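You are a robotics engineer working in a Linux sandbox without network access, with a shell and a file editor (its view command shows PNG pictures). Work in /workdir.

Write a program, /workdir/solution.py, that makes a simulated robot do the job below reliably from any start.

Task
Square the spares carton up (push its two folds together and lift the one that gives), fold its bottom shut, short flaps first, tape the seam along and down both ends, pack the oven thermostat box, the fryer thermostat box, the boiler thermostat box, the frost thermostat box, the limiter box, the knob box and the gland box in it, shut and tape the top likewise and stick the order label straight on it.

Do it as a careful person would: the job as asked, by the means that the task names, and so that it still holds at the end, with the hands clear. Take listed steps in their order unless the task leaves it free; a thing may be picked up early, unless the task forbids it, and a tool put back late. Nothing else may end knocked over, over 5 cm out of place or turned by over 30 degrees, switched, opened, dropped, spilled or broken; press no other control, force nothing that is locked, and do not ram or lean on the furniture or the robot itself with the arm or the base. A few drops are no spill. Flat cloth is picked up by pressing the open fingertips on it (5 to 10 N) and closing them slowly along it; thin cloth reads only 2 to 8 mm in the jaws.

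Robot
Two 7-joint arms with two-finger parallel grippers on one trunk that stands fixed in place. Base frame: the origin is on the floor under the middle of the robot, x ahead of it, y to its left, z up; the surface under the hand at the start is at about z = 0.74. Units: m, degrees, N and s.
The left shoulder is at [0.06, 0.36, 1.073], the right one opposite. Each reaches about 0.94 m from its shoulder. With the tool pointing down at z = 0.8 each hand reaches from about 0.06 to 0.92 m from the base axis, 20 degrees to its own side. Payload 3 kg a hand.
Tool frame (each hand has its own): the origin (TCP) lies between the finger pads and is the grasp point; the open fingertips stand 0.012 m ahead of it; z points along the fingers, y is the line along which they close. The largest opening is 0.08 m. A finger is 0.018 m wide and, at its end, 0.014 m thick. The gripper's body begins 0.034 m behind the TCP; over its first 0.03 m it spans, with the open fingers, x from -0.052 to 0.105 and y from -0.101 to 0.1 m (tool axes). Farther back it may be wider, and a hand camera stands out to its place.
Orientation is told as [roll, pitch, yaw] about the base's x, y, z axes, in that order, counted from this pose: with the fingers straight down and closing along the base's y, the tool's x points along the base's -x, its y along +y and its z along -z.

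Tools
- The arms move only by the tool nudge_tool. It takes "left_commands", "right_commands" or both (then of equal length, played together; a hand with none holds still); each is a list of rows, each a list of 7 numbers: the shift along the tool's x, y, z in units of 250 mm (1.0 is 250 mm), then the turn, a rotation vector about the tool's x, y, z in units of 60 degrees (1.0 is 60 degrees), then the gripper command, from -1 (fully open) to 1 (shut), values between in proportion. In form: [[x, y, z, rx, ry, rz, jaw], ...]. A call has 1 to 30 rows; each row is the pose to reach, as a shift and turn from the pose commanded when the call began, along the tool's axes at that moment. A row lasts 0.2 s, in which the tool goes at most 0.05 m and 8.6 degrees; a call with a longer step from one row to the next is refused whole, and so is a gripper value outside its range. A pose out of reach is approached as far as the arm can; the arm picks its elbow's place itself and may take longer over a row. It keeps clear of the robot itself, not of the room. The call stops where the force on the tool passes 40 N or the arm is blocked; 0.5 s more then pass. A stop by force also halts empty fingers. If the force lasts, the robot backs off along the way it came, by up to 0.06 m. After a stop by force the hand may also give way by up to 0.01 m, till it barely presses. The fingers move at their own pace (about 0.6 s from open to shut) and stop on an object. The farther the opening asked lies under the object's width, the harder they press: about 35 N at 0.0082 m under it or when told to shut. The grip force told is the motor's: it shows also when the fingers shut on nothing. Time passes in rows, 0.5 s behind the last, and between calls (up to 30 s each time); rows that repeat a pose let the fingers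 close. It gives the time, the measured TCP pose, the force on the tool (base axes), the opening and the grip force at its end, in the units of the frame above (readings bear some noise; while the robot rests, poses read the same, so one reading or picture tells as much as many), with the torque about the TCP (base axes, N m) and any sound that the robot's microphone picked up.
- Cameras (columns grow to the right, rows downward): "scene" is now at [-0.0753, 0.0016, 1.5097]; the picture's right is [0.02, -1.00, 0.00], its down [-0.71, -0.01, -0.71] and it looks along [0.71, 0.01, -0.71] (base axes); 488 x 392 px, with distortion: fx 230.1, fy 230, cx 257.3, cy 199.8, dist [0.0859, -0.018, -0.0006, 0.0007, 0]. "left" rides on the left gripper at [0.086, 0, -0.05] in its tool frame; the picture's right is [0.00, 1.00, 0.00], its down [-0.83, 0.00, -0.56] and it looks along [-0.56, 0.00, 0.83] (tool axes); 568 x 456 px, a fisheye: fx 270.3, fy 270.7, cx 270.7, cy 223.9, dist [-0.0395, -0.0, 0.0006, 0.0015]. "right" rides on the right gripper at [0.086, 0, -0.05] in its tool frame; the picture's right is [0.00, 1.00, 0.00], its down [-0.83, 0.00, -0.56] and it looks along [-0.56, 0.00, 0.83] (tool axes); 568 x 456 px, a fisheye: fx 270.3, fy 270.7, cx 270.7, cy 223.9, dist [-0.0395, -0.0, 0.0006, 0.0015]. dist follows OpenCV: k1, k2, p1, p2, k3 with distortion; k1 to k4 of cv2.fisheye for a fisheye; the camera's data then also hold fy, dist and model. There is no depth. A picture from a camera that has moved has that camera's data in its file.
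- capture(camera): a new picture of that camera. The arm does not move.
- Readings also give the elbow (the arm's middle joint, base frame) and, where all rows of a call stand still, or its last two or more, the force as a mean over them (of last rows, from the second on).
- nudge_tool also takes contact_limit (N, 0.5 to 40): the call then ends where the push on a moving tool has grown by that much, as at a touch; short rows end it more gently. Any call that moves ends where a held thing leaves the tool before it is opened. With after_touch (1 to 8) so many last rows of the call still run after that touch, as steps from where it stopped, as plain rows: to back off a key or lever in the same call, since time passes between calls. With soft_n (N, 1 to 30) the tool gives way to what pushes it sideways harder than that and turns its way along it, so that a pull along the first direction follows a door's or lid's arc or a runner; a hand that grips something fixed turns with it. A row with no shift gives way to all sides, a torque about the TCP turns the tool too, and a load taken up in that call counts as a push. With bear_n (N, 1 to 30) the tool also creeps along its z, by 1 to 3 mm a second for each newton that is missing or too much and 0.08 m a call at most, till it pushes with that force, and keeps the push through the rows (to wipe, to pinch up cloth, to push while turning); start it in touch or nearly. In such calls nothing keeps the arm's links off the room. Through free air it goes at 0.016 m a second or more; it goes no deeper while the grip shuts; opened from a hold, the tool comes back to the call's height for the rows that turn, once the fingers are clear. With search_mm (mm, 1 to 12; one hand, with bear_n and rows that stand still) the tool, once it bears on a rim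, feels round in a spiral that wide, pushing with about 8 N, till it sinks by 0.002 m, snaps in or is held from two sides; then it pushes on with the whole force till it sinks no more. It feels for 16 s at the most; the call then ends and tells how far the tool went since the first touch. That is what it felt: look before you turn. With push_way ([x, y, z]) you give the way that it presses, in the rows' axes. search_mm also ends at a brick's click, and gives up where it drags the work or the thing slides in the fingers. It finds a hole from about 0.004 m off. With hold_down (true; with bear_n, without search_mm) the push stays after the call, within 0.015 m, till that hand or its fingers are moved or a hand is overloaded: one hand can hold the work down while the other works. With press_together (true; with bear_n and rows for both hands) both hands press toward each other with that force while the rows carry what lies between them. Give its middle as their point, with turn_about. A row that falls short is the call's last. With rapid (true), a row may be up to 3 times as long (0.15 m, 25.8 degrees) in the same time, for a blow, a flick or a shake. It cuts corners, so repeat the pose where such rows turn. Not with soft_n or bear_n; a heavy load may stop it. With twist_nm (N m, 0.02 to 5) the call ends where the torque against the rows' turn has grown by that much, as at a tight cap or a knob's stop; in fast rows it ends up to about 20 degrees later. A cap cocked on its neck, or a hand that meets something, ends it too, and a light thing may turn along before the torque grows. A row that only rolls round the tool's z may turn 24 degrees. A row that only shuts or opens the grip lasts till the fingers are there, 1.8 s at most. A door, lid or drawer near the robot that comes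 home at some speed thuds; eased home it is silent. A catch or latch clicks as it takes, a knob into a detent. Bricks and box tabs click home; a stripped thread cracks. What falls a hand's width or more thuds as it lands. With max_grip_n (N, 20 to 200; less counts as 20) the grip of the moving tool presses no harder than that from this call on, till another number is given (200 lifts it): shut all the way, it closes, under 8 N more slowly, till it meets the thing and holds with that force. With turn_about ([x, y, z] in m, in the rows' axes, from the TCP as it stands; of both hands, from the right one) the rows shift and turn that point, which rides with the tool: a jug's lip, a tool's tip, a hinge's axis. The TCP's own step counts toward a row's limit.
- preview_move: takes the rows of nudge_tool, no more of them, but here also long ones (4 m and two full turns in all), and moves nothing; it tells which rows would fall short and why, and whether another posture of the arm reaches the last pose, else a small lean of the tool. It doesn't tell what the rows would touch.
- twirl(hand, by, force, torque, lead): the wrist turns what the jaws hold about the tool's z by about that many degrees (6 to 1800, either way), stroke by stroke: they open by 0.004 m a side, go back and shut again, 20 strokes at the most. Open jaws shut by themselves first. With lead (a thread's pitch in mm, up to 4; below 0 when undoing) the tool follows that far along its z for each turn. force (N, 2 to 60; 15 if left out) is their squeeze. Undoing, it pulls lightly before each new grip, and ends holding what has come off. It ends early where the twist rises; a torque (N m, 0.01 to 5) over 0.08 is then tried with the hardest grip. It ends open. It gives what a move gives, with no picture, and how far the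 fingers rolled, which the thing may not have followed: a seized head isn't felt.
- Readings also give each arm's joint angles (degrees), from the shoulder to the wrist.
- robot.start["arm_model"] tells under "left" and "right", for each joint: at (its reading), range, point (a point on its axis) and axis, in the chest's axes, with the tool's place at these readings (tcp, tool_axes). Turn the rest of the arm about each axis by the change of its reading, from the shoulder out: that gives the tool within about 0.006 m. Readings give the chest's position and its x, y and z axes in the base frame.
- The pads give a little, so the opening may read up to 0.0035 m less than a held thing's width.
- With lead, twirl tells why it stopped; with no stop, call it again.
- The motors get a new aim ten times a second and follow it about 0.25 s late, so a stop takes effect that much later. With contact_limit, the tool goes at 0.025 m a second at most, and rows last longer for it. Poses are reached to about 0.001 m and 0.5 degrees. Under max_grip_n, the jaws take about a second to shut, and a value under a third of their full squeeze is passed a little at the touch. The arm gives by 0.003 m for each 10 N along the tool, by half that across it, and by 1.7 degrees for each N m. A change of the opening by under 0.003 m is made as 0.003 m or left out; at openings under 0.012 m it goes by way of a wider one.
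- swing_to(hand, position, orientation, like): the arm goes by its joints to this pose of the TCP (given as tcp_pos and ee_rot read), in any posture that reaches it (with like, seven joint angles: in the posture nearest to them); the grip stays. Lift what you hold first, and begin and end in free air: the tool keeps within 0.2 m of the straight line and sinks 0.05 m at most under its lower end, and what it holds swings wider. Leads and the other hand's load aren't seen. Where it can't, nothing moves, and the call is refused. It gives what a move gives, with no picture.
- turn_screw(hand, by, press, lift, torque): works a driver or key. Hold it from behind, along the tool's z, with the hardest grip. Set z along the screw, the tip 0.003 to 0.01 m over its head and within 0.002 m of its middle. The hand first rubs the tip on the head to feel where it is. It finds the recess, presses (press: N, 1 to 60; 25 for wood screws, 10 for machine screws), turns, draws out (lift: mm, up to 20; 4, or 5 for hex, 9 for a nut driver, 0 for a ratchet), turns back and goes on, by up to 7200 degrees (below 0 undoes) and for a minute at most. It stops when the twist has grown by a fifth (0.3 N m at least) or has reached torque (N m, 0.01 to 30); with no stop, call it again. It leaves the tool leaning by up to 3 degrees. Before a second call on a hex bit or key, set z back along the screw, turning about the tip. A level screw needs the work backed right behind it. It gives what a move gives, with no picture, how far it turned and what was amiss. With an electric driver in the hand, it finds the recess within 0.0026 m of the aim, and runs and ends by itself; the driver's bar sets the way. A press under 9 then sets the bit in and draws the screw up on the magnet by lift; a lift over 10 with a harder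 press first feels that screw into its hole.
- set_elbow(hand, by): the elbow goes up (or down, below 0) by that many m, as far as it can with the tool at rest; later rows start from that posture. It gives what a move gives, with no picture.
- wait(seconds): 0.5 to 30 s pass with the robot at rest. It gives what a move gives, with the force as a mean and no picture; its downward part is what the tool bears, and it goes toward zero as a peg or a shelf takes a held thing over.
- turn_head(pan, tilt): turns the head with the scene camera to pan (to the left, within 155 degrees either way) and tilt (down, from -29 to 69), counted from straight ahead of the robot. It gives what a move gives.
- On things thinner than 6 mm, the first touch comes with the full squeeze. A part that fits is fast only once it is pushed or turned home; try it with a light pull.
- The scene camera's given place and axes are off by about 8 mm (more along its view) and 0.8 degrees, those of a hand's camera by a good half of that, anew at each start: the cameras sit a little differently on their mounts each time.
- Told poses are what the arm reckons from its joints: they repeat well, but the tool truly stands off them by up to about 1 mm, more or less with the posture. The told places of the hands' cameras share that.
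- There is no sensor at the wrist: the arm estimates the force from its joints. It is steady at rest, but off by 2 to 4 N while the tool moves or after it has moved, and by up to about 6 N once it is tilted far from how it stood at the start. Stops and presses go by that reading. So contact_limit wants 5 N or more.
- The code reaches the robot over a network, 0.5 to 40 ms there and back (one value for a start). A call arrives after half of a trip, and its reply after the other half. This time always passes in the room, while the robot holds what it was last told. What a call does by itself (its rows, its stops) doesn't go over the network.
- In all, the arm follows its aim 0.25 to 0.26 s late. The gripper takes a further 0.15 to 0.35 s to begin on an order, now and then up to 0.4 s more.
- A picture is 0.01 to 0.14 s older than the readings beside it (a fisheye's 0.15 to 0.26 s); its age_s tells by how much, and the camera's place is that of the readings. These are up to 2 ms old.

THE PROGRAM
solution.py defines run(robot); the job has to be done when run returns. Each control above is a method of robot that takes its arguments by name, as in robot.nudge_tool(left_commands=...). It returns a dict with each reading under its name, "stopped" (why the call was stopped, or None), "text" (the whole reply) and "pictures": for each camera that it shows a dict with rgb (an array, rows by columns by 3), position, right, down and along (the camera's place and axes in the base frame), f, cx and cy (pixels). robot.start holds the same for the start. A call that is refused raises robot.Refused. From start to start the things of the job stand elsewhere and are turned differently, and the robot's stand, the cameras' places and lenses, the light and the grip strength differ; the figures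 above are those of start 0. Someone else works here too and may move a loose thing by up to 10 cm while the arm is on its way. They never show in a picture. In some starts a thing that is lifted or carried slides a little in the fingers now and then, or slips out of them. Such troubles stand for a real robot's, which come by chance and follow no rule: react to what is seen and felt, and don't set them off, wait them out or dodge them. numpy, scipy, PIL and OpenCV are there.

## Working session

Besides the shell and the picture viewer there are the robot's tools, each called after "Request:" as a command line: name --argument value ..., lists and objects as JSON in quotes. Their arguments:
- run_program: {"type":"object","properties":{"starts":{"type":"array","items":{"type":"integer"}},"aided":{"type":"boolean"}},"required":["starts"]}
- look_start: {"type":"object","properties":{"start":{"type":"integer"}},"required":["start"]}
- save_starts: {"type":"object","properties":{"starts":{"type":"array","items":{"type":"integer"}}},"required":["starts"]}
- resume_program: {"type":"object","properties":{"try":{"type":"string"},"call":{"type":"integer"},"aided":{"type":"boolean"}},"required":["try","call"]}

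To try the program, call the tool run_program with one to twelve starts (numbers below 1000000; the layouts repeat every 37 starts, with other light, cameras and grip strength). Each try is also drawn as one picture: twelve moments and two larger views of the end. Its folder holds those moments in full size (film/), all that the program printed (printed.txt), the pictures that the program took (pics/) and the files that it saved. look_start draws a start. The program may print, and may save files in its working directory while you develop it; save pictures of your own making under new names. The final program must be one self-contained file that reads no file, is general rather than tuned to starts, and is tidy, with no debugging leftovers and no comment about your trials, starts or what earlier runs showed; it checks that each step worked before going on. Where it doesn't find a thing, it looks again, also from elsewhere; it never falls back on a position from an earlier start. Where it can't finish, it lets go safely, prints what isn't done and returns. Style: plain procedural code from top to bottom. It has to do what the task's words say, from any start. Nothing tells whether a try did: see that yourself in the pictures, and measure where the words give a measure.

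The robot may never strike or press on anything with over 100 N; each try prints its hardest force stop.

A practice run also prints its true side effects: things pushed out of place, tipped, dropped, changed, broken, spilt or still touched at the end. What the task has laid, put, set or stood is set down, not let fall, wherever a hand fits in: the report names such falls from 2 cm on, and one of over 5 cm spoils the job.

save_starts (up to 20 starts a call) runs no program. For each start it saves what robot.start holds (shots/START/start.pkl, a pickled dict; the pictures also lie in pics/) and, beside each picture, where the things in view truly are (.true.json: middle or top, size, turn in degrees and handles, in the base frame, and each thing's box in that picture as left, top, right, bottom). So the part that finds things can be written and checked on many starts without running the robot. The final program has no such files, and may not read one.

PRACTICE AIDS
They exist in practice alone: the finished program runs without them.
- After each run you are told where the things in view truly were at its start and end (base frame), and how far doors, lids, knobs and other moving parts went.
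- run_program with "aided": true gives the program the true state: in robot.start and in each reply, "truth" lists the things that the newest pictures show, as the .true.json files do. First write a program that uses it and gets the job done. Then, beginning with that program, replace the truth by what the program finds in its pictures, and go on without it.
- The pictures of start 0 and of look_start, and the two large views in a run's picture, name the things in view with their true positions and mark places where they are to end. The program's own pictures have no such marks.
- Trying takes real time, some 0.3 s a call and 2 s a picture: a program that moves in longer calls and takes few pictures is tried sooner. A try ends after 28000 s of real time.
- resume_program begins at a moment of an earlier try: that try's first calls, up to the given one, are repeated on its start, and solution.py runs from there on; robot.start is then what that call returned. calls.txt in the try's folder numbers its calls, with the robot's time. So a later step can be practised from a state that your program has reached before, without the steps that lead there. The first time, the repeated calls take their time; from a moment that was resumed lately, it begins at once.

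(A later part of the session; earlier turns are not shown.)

```bash
cd /workdir; sed -n 1,560p solution.py
```

```text
"""Make up the spares carton, pack the seven boxes in it, tape it shut and label it.

The steps are listed in STEPS at the end. Things are found by fitting their outlines to the pictures. Each step checks
its own work, and is begun again from a fresh look when something has slipped or been moved. Units: m and degrees.
"""
from collections import namedtuple
from contextlib import suppress
from itertools import islice, product
from types import SimpleNamespace

import cv2
import numpy as np
from scipy.ndimage import correlate1d
from scipy.optimize import least_squares
from scipy.spatial.transform import Rotation as Rot

X, Y, Z = np.eye(3)
DOWN = np.diag([-1.0, 1.0, -1.0])  # tool axes with the fingers down, closing along y
SIDE = {'left': 1, 'right': -1}
SHOULDER = {hand: 0.06 * X + 0.36 * side * Y for hand, side in SIDE.items()}  # seen from above
TABLE, ABOVE = 0.74, 1.0  # heights of the table and for carrying

LONG, WIDE, CARD, FLAP = 0.120, 0.085, 0.004, 0.085  # the carton: half its inside length and width, thickness, length of a flap
BOTTOM_UP, TOP_UP = 0.929, 0.845  # height of its shut upper face, either way up
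HUB = np.array([0.0775, 0.0263, 0])  # the middle of the tape gun's roll, from the place of its grip
LABEL_Z = 0.815  # height of the label on its feeder
BOXES = {'oven thermostat': ('red', 0.052, 0.074, 0.040), 'fryer thermostat': ('yellow', 0.052, 0.074, 0.040),
         'boiler thermostat': ('blue', 0.052, 0.074, 0.040), 'frost thermostat': ('green', 0.052, 0.074, 0.040),
         'limiter': ('orange', 0.046, 0.060, 0.036), 'knob': ('white', 0.048, 0.050, 0.042), 'gland': ('purple', 0.046, 0.060, 0.030)}
Block = namedtuple('Block', 'centre yaw size')  # stands on the table; size[0] lies along yaw


class Trouble(Exception):
    """A step did not work."""


class S:
    """What the robot last told and was last told, and where the things of the job were last seen."""
    robot = reply = None
    aim, jaw, mounts, gains, heard = {}, {}, {}, {}, ''
    corner = flat = spot = centre = yaw = top = gun = home = label = None
    boxes, piles, armed = {}, [], False


# ---------------------------------------------------------------- geometry

def A(*v):
    return np.array(v, float)


def unit(v):
    return np.asarray(v, float) / np.linalg.norm(v)


def sin(deg):
    return np.sin(np.radians(deg))


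def cos(deg):
    return np.cos(np.radians(deg))


def way(bearing):
    return A(cos(bearing), sin(bearing), 0)


def azimuth(v):
    return np.degrees(np.arctan2(v[1], v[0]))


def near(angle, ref, period=360):
    """The equivalent of angle that lies nearest to ref."""
    return ref + (angle - ref + period / 2) % period - period / 2


def rot(axis, deg):
    return Rot.from_rotvec(unit(axis) * np.radians(deg)).as_matrix()


def at(p, z):
    return A(p[0], p[1], z)


def upright(yaw):
    """Tool axes with the fingers straight down; the camera looks toward this azimuth."""
    return rot(Z, yaw) @ DOWN


def leaning(toward, lean):
    """Tool axes with the fingers lean degrees from straight down toward a direction, camera on top."""
    z, x = toward * sin(lean) - Z * cos(lean), toward * cos(lean) + Z * sin(lean)
    return np.column_stack([x, np.cross(z, x), z])


def touching(point, R, across=0.009, along=0.0):
    """The pose that puts an edge or corner of the fingertips on point."""
    return point - R @ A(across, along, 0.012), R


def split(hand, R):
    """Tilt (a rotation vector) and twist (degrees, within the wrist's range) of a hand."""
    axis = np.cross(-Z, R[:, 2])
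    size = np.linalg.norm(axis)
    tilt = axis / size * np.arctan2(size, -R[2, 2]) if size > 1e-9 else np.zeros(3)
    twist = azimuth((Rot.from_rotvec(-tilt).as_matrix() @ R @ DOWN)[:, 0])
    return tilt, near(twist, -SIDE[hand] * (55 if R[2, 2] < -0.52 else 20))


# ---------------------------------------------------------------- arms

def pose(hand):
    turn = Rot.from_euler('xyz', S.reply[hand + '_ee_rot'], degrees=True).as_matrix()
    return A(*S.reply[hand + '_tcp_pos']), turn @ DOWN


def lag(hand):
    """How far the tool is held back from where it was sent."""
    return S.aim[hand][0] - pose(hand)[0]


def opening(hand):
    return S.reply[hand + '_opening']


def begin(robot):
    S.robot, S.reply = robot, robot.start
    for hand in SIDE:
        S.aim[hand], S.jaw[hand] = pose(hand), opening(hand)
    S.mounts, S.gains, S.boxes, S.piles, S.top, S.home, S.armed = {}, {}, {}, [0] * 4, None, None, False


def play(paths, jaws=None, **options):
    """Run a list of poses (and an opening, or a list of them) per hand."""
    count = len(next(iter(paths.values())))
    widths = {hand: np.broadcast_to((jaws or {}).get(hand, S.jaw[hand]), count) for hand in paths}
    wide = any(Rot.from_matrix(S.aim[hand][1].T @ R).magnitude() > 2.6 for hand in paths for _, R in paths[hand])
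    size = 20 if wide else 30
    for first in range(0, count, size):
        part, rows = slice(first, first + size), {}
        for hand, path in paths.items():
            p0, R0 = S.aim[hand]
            rows[hand + '_commands'] = [
                [*(R0.T @ (p - p0) / 0.25).tolist(), *(Rot.from_matrix(R0.T @ R).as_rotvec(degrees=True) / 60).tolist(),
                 float(np.clip(1 - width / 0.04, -1, 1))] for (p, R), width in zip(path[part], widths[hand][part])]
            S.jaw[hand] = widths[hand][part][-1]
        S.reply = S.robot.nudge_tool(**rows, **options)
        lines = S.reply['text'].split('\n')
        S.heard += ''.join(line for line in lines if line.startswith('heard'))
        halt = S.reply['stopped'] or ('a pose is out of reach' if 'hand out of reach' in S.reply['text'] else None)
        for hand, path in paths.items():
            S.aim[hand] = pose(hand) if halt else path[part][-1]
        if halt and 'left the tool' in halt:
            S.reply = S.robot.wait(seconds=1.5)  # the emptied jaws take a moment to shut
        need(not halt, halt)


def go(step=0.04, turn=8, jaws=None, hold=0, options=None, **targets):
    """Move one or both hands through a pose or a list of poses, by step m and turn degrees a row."""
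    targets = {hand: t if isinstance(t, list) else [t] for hand, t in targets.items()}
    paths = {hand: [S.aim[hand]] for hand in targets}
    for leg in zip(*targets.values()):
        legs, rows = {}, 1
        for hand, (p1, R1) in zip(targets, leg):
            p0, R0 = paths[hand][-1]
            (t0, w0), (t1, w1) = split(hand, R0), split(hand, R1)
            legs[hand] = np.r_[p0, t0, w0], np.r_[p1, t1, w1]
            rows = max(rows, np.linalg.norm(p1 - p0) / step, (np.degrees(np.linalg.norm(t1 - t0)) + abs(w1 - w0)) / turn)
        for hand, (a, b) in legs.items():
            for v in np.linspace(a, b, int(np.ceil(rows - 1e-6)) + 1)[1:]:
                paths[hand].append((v[:3], Rot.from_rotvec(v[3:6]).as_matrix() @ upright(v[6])))
    play({hand: path[1:] + path[-1:] * hold for hand, path in paths.items()}, jaws, **(options or {}))


def both(poses, jaw=None, **how):
    """Move both hands through poses(hand)."""
    go(left=poses('left'), right=poses('right'), jaws=None if jaw is None else dict.fromkeys(SIDE, jaw), **how)


def shifted(hand, by):
    return S.aim[hand][0] + by, S.aim[hand][1]


def shift(hand, by, **how):
    go(**{hand: shifted(hand, by)}, **how)


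def grip(hand, width, rows=3, **options):
    play({hand: [S.aim[hand]] * rows}, {hand: width}, **options)


def need(fact, otherwise):
    if not fact:
        raise Trouble(otherwise)


def pose_at(hand, joints):
    """The tool's pose at these joint angles."""
    model = S.robot.start['arm_model'][hand]
    turns = Rot.from_rotvec(np.radians(joints - A(*model['at']))[:, None] * np.array(model['axis'])).as_matrix()
    R, p = np.eye(3), np.zeros(3)
    for turn, point in zip(turns, np.array(model['point'])):
        R, p = R @ turn, p + R @ (point - turn @ point)
    return R @ model['tcp'] + p + S.robot.start['chest position'], R @ np.array(model['tool_axes']).T


def posture(hand, p, R, swivel=0):
    """Joint angles for a pose with the elbow up and clear of the joints' ends, or None."""
    low, high = np.array(S.robot.start['arm_model'][hand]['range']).T
    side, (tilt, twist) = SIDE[hand], split(hand, R)
    bearing = -side * azimuth(p - SHOULDER[hand])
    guess = A(bearing, 25, 0, 110, -side * np.degrees(tilt[0]), 55, bearing + side * twist)

    def error(q):
        p1, R1 = pose_at(hand, q)
        cramped = np.maximum(0, 20 - np.minimum(q - low, high - q))
        return np.r_[1000 * (p - p1), 300 * Rot.from_matrix(R @ R1.T).as_rotvec(), 0.01 * (q[2] - swivel), 0.03 * cramped]

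    found = least_squares(error, np.clip(guess, low + 4, high - 4), bounds=(low + 3, high - 3), max_nfev=40)
    return found.x if np.linalg.norm(found.fun[:6]) < 1 else None


def settle(hand, swivel=0):
    """Bring the arm back to its usual posture and onto its aim if it has wandered, or swing the elbow out by swivel degrees."""
    (p, R), now = S.aim[hand], A(*S.reply[hand + '_joint angles'])
    joints = posture(hand, p, R, swivel)
    wandered = joints is not None and np.abs(joints - now).max() > (10 if swivel else 35)
    if wandered or (S.jaw[hand] > 0 and np.linalg.norm(lag(hand)) > 0.0015):
        try:
            S.reply = S.robot.swing_to(hand=hand, position=p.tolist(), like=(joints if wandered else now).tolist(),
                                       orientation=Rot.from_matrix(R @ DOWN).as_euler('xyz', degrees=True).tolist())
        except S.robot.Refused:
            S.reply = S.robot.set_elbow(hand=hand, by=0.3)
        S.aim[hand] = pose(hand) if S.reply['stopped'] else (p, R)


def elbows_up(*hands):
    """Leaning a hand swings its elbow out until forearm and hand line up; this brings it back with the tool at rest."""
    for hand in hands or SIDE:
        if abs(S.reply[hand + '_joint angles'][2]) > 25:
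            S.reply = S.robot.set_elbow(hand=hand, by=0.3)


def drawn_in(hand, p, height):
    """The place at this height above p, or as near to it as the arm reaches."""
    arm = at(p, 0) - SHOULDER[hand]
    return at(SHOULDER[hand] + arm * min(1, 0.74 / np.linalg.norm(arm)), height)


def rising(hand, height):
    p, R = S.aim[hand]
    return [(at(p, max(p[2], 0.88)), R), (drawn_in(hand, p, max(p[2], height)), R)]


def over(hand, p, R, width=None, swivel=0, height=ABOVE):
    """Rise, cross over to above p and turn the hand on the way."""
    go(**{hand: rising(hand, height) + [(drawn_in(hand, p, height), R)]}, jaws={hand: width} if width else None)
    settle(hand, swivel)


def park():
    both(lambda hand: rising(hand, 1.1) + [(A(0.42, 0.48 * SIDE[hand], 1.1), DOWN)], jaw=0.08)
    for hand in SIDE:
        settle(hand)


def inward(hand, line=Y):
    """The direction along line that leads from this hand's side to the middle."""
    return -SIDE[hand] * line * np.sign(line[1])


def stand_back(aside=0.0):
    """Both hands rise and go to the sides of the working spot, looking at it."""
    def path(hand):
        p, R = S.aim[hand]
        rest, high = at(S.spot + aside, 1.0) - 0.33 * inward(hand), max(p[2], 1.0)
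        return [(at(p, high), R), (at(rest, high), leaning(inward(hand), 78)), (rest, leaning(inward(hand), 78))]

    both(path, jaw=0.08, hold=1)
    for hand in SIDE:
        settle(hand)


# ---------------------------------------------------------------- seeing

PAINTS = {'red': (-15, 13, 0.42), 'orange': (15, 37, 0.7), 'yellow': (39, 66, 0.66),  # hue from, to; least saturation in the shade
          'green': (111, 155, 0.48), 'blue': (200, 240, 0.38), 'purple': (250, 324, 0.24)}
Prism = namedtuple('Prism', 'colour corners edges')  # corners: one end face, then the other; edges: those to use, or None for all
Fit = namedtuple('Fit', 'values share')  # share: how much of the outline was seen where it should be


def blur(image, sigma):
    return cv2.GaussianBlur(image, (0, 0), sigma)


def view_of(camera, picture):
    rgb = blur(np.float32(picture['rgb'] * S.gains.get(camera, 1) / 255), 0.6)
    return SimpleNamespace(camera=camera, lens=picture, rgb=rgb, hsv=cv2.cvtColor(rgb, cv2.COLOR_RGB2HSV), masks={})


def look(*cameras):
    replies = [S.robot.capture(camera=camera) for camera in cameras]
    return [view_of(camera, reply['pictures'][camera]) for camera, reply in zip(cameras, replies)]


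def look_down(hand, p, yaw=0, height=1.14):
    """The view of an upright hand from above p."""
    over(hand, p, upright(yaw), 0.08, height=height)
    grip(hand, 0.08, 1)
    return look(hand)


def placed(view, mounts=None):
    """The camera's place and axes, corrected for how it sits on its mount."""
    mount = (mounts or S.mounts).get(view.camera, np.zeros(6))
    axes = np.column_stack([view.lens[key] for key in ('right', 'down', 'along')])
    return view.lens['position'] + axes @ mount[:3], axes @ cv2.Rodrigues(mount[3:])[0]


def project(view, points, mounts=None):
    (eye, axes), lens = placed(view, mounts), view.lens
    q, k = (points - eye) @ axes, lens['dist']
    if lens['model'] == 'fisheye':
        off = np.hypot(q[..., 0], q[..., 1]) + 1e-9
        t = np.arctan2(off, q[..., 2])
        xy = q[..., :2] * (t * np.polyval([*k[3::-1], 1], t * t) / off)[..., None]
    else:
        a, b = np.moveaxis(np.clip(q[..., :2] / np.maximum(q[..., 2:], 1e-3), -1.4, 1.4), -1, 0)
        r = a * a + b * b
        s = np.polyval([k[4], k[1], k[0], 1], r)
        xy = np.stack([a * s + 2 * k[2] * a * b + k[3] * (r + 2 * a * a), b * s + 2 * k[3] * a * b + k[2] * (r + 2 * b * b)], -1)
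    return xy * A(lens['f'], lens['fy']) + A(lens['cx'], lens['cy'])


def in_sight(view, uv):
    """Which pixels lie in the picture and, for a hand's camera, within its round and clear of the palm."""
    rows, columns = view.rgb.shape[:2]
    inside = (uv > 3).all(-1) & (uv < (columns - 4, rows - 4)).all(-1)
    if view.camera == 'scene':
        return inside
    return inside & (np.linalg.norm(uv - (view.lens['cx'], view.lens['cy']), axis=-1) < 0.99 * view.lens['f']) & (uv[..., 1] < 0.82 * rows)


def sample(image, uv):
    return cv2.remap(image, uv.astype(np.float32), None, cv2.INTER_LINEAR)


def grid(area, z, step):
    """Points at height z all over an area (x from, to, y from, to)."""
    x, y = np.meshgrid(np.arange(*area[:2], step), np.arange(*area[2:], step))
    return np.stack([x, y, np.full_like(x, z)], -1)


def matching(view, low, high, pale):
    """How well each pixel keeps to a range of hues and a least saturation, from 0 to 1."""
    hue, saturation, value = np.moveaxis(view.hsv, -1, 0)
    pale = np.minimum(pale, 0.26 * np.percentile(value, 99) / (value + 0.001))  # colours look paler in the glare of a lamp
    margins = [((high - low) / 2 - np.abs(near(hue - (low + high) / 2, 0))) / 6, (saturation - pale) / 0.1, (value - 0.06) / 0.03]
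    return np.clip(0.5 + np.min(margins, axis=0), 0, 1).astype(np.float32)


def card_mask(view):
    """What is brown, and as brown as the carton in the middle of the table looks in this light."""
    match, uv = matching(view, 10, 48, 0.33), project(view, grid((0.5, 0.8, -0.2, 0.2), TABLE + 0.02, 0.01))
    card = sample(view.hsv, uv)[in_sight(view, uv) & (sample(match, uv) > 0.5)]
    if len(card) > 10:
        offset = view.hsv - np.median(card, axis=0) * np.float32((1, 0.72, 1))
        match = np.minimum(match, np.clip(0.5 + np.minimum((9 - offset[..., 0]) / 6, offset[..., 1] / 0.1), 0, 1))
    return match


def paint_mask(view, paint):
    """What has this paint; a label counts with the paint round it."""
    match = matching(view, *PAINTS[paint])
    blobs = cv2.morphologyEx(np.uint8(match > 0.5), cv2.MORPH_CLOSE, np.ones((3, 3)))
    for hull in map(cv2.convexHull, cv2.findContours(blobs, cv2.RETR_LIST, cv2.CHAIN_APPROX_SIMPLE)[0]):
        if cv2.arcLength(hull, True) < 0.4 * view.lens['f'] / (view.lens['position'][2] - TABLE - 0.04):
            cv2.fillPoly(match, [hull], 1)
    return match


def mask(view, colour):
    """How well each pixel matches a colour; white counts in doublings of brightness."""
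    if colour not in view.masks:
        view.masks[colour] = (paint_mask(view, colour) if colour in PAINTS else card_mask(view) if colour == 'card'
                              else np.log2(view.rgb.min(2) + 0.04))
    return view.masks[colour]


def block(centre, yaw, size, z=TABLE):
    """The corners of a block that stands at height z."""
    foot = at(centre, z) + (A((1, -1, 0), (1, 1, 0), (-1, 1, 0), (-1, -1, 0)) * size / 2) @ rot(Z, yaw).T
    return np.vstack([foot, foot + size[2] * Z])


def outline(view, corners):
    """The edges of a prism that bound it in the picture, as pairs of corner numbers."""
    count, eye, middle = len(corners) // 2, placed(view)[0], corners.mean(0)
    ring, axis = np.arange(count), corners[count] - corners[0]
    normals = np.cross(corners[(ring + 1) % count] - corners[ring], axis)
    normals *= np.sign(((corners[ring] - middle) * normals).sum(1))[:, None]
    front = ((eye - corners[ring]) * normals).sum(1) > 0
    ends = (eye - corners[0]) @ axis < 0, (eye - corners[count]) @ axis > 0
    return ([(i + end * count, (i + 1) % count + end * count) for end in (0, 1) for i in ring if front[i] != ends[end]]
            + [(i, i + count) for i in ring if front[i] != front[i - 1]])


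def edge_marks(view, prism, radius):
    """Points of a prism's outline (as weights of its corners), the outward normals, and where along them the picture has that edge."""
    uv, weights = project(view, prism.corners), []
    for i, j in outline(view, prism.corners):
        if prism.edges is None or (i, j) in prism.edges:
            count = int(np.clip(np.linalg.norm(uv[i] - uv[j]) / 4, 1, 30))
            for t in 0.05 + 0.9 * (np.arange(count) + 0.5) / count:
                weights.append([(1 - s) * np.eye(len(uv))[i] + s * np.eye(len(uv))[j] for s in (t, t + 0.01)])
    weights = np.reshape(weights, (-1, 2, len(uv)))
    weights = weights[in_sight(view, project(view, weights[:, 0] @ prism.corners))]
    if not len(weights):
        return weights[:, 0], np.zeros((0, 2)), np.zeros(0), 0
    here, ahead = np.moveaxis(project(view, weights @ prism.corners), 1, 0)
    normals = (ahead - here)[:, ::-1] * (1, -1)
    inside = project(view, 0.99 * weights[:, 0] @ prism.corners + 0.01 * prism.corners.mean(0)) - here
    normals *= (-np.sign((normals * inside).sum(1)) / (np.linalg.norm(normals, axis=1) + 1e-9))[:, None]
    offsets = np.arange(-radius - 3, radius + 3.1, 0.5)
    line = here[:, None] + offsets[:, None] * normals[:, None]
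    drop = correlate1d(sample(mask(view, prism.colour), line), [1, 1, 1, 1, 1, 0, 0, 0, -1, -1, -1, -1, -1], axis=1) / 5
    best = np.argmax(np.where(np.abs(offsets) <= radius, drop - 0.15 * np.abs(offsets) / radius, -1), axis=1)
    steep = np.square(np.gradient(sample(view.rgb, line), axis=1)).sum(2) ** 2 * (np.abs(offsets - offsets[best][:, None]) <= 2) + 1e-20
    spots = (here * normals).sum(1) + steep @ offsets / steep.sum(1)
    found = drop[np.arange(len(best)), best] > 0.35
    return weights[found, 0], normals[found], spots[found], len(found)


def fit(views, model, start, spread, reach=0.02, fine=0.002, mounts=lambda values: {}):
    """Adjust a model's values, from start and by about spread, to edges found within reach of its outline and at last within fine."""
    values = np.array(start, float)
    scales = [view.lens['f'] / np.linalg.norm(model(values)[0].corners.mean(0) - view.lens['position']) for view in views]

    def misses(values):
        prisms = model(values)
        return np.concatenate([((project(view, weights @ prisms[k].corners, mounts(values)) * normals).sum(1) - spots) / radius
                               for view, k, radius, weights, normals, spots, _ in marks])

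    for within in (reach, reach / 2, reach / 4, fine):
        S.mounts.update(mounts(values))
        radii = [max(3, round(within * scale)) for scale in scales]
        marks = [(view, k, radius, *edge_marks(view, prism, radius))
                 for view, radius in zip(views, radii) for k, prism in enumerate(model(values))]
        for strict in (1.5, 3, 4):
            miss = misses(values)
            slopes = np.column_stack([misses(values + 1e-3 * step) - miss for step in np.diag(spread)]) / 1e-3
            trust = 9 / (1 + (strict * miss) ** 2)
            pull = slopes.T @ (trust * miss) + (values - start) / spread
            values = values - spread * np.linalg.solve(slopes.T * trust @ slopes + np.eye(len(values)), pull)
    S.mounts.update(mounts(values))
    return Fit(values, (np.abs(misses(values)) < 0.5).sum() / max(12, sum(mark[-1] for mark in marks)))


def best_fit(views, model, starts, spread, reach=0.02, enough=1, fine=0.002):
    """The best of the fits from several starts, or the first that is good enough."""
    best = Fit(None, -1)
    for start in starts:
        best = max(best, fit(views, model, start, spread, reach, fine), key=lambda found: found.share)
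        if best.share > enough:
            break
    return best


def patches(views, colour, z, size, area, count=3, other=()):
    """The middles of the patches of about this size that stand out most in a colour, at height z in an area.
    What has one of the other colours is left out."""
    points, match, found = grid(area, z, 0.004), 0, []
    for view in views:
        uv = project(view, points)
        seen = in_sight(view, uv).astype(np.float32)
        for paint in other:
            seen *= sample(mask(view, paint), uv) < 0.5
        shown = seen * sample(mask(view, colour), uv)
        inner, outer = (blur(shown, sigma) / (blur(seen, sigma) + 1e-6) for sigma in (size / 0.016, size / 0.006))
        match = match + (inner - outer) * blur(seen, size / 0.016)
    while len(found) < count and match.max() > 0.06:
        found.append(at(points.reshape(-1, 3)[match.argmax()], 0))
        match[np.linalg.norm(points - at(found[-1], z), axis=-1) < size] = 0
    return found


# ---------------------------------------------------------------- finding the things

def flat_carton(v):
    """The outer edges of the flat carton's upper flaps; the short ones slope down to the left fold."""
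    prisms = []
    for side, rim in ((1, [(1, 2), (5, 6)]), (-1, [(3, 0), (7, 4)])):
        long, short = (block(at(v, 0) + rot(Z, v[2]) @ A(along, side * (0.051 + depth / 2), 0), v[2], A(length, depth, CARD), TABLE + 0.01)
                       for along, length, depth in ((0.085, 0.233, 0.085), (-0.12, 0.163, 0.0825)))
        prisms += [Prism('card', long, rim + [(0, 1), (4, 5)]),
                   Prism('card', short - 0.006 * np.outer([0, 0, 1, 1] * 2, Z), [(2, 3), (6, 7)])]
    return prisms


def flat_carton_in(views):
    """The middle and turn of the flat carton, or None."""
    starts = [(*p[:2], yaw) for p in patches(views, 'card', TABLE + 0.01, 0.3, (0.4, 0.92, -0.45, 0.5), 2) for yaw in range(-170, 0, 20)]
    found = best_fit(views, flat_carton, starts, A(0.05, 0.05, 20), 0.05, 0.9)
    return A(*found.values[:2], near(found.values[2], -90, 180)) if found.share > 0.45 else None


def balance_colours(views, flat):
    """Take out as much of each camera's colour cast as makes the flat carton look like card; gives the views anew."""
    points = at(flat, TABLE + 0.012) + grid((-0.08, 0.08, -0.14, 0.14), 0, 0.01)
    for camera in {view.camera for view in views}:
        shots = [(view, project(view, points)) for view in views if view.camera == camera]
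        card = np.median(np.vstack([sample(view.lens['rgb'], uv)[in_sight(view, uv)] for view, uv in shots]), axis=0) + 1
        S.gains[camera] = np.clip(card, *np.minimum(256, card[1] * A((1.26, 1, 0.6), (1.37, 1, 0.66)))) / card
    return [view_of(view.camera, view.lens) for view in views]


def adjust_cameras(views, flat):
    """Work out from several views of the flat carton how the cameras sit on their mounts, and where it truly lies."""
    cameras = sorted({view.camera for view in views})
    loose = np.outer([2 if camera == 'scene' else 1 for camera in cameras], (0.003, 0.003, 0.005, 0.005, 0.005, 0.005)).ravel()
    found = fit(views, flat_carton, np.r_[flat, 0 * loose], np.r_[0.02, 0.02, 3, loose], 0.035,
                mounts=lambda v: dict(zip(cameras, v[3:].reshape(-1, 6))))
    if found.share < 0.8:
        S.mounts.clear()
        raise Trouble('the views of the flat carton do not agree')
    return found.values[:3]


def standing_carton(v):
    """The upright edges of the walls and the edges that rest on the table, for a place, a turn and a skew."""
    def ring(long, wide, z):
        return at(v, z) + A((1, -1), (1, 1), (-1, 1), (-1, -1)) @ A((LONG + long) * way(v[2]), (WIDE + wide) * way(v[2] + 90 + v[3]))

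    return [Prism('card', np.vstack([ring(0.0023, 0.0023, z) for z in (S.top - 0.1, S.top - 0.008)]), [(i, i + 4) for i in range(4)]),
            Prism('card', np.vstack([ring(0.0012, 0.003, z) for z in (TABLE + 0.002, S.top)]), [(i, (i + 1) % 4) for i in range(4)])]


def see_carton(views, skew=3):
    """Note where the standing carton is in these views; gives its place, turn and skew as they appear, or None."""
    offsets = sorted(product(np.arange(-0.12, 0.13, 0.04), repeat=2), key=lambda offset: np.hypot(*offset))
    turns = [(0, 0), (0, skew), (0, -skew)] + [(turn, 0) for turn in (90, 25, -25, 65, -65)]
    starts = [(*(S.centre[:2] + offset), S.yaw + turn, slant) for offset in offsets for turn, slant in turns]
    found = best_fit(views, standing_carton, starts, A(0.03, 0.03, 15, skew), 0.03, 0.81, 0.008)
    if found.share > 0.65:
        S.centre, S.yaw = at(found.values, 0), found.values[2] + found.values[3] * (skew < 5 and abs(sin(found.values[2])) > 0.7)
        return found.values


def find_carton(skew=3):
    """Stand back and look at the carton from both sides."""
    for aside in (0, 0.08, -0.08):
        stand_back(aside * X)
        views = look('left', 'right')
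        seen = see_carton(views, skew)
        if seen is not None:
            return views, seen
    raise Trouble('the carton is not standing where it should')


def long_flap_angle(views, seen, far):
    """How far the long flap that is away from the robot, or toward it, is folded in."""
```

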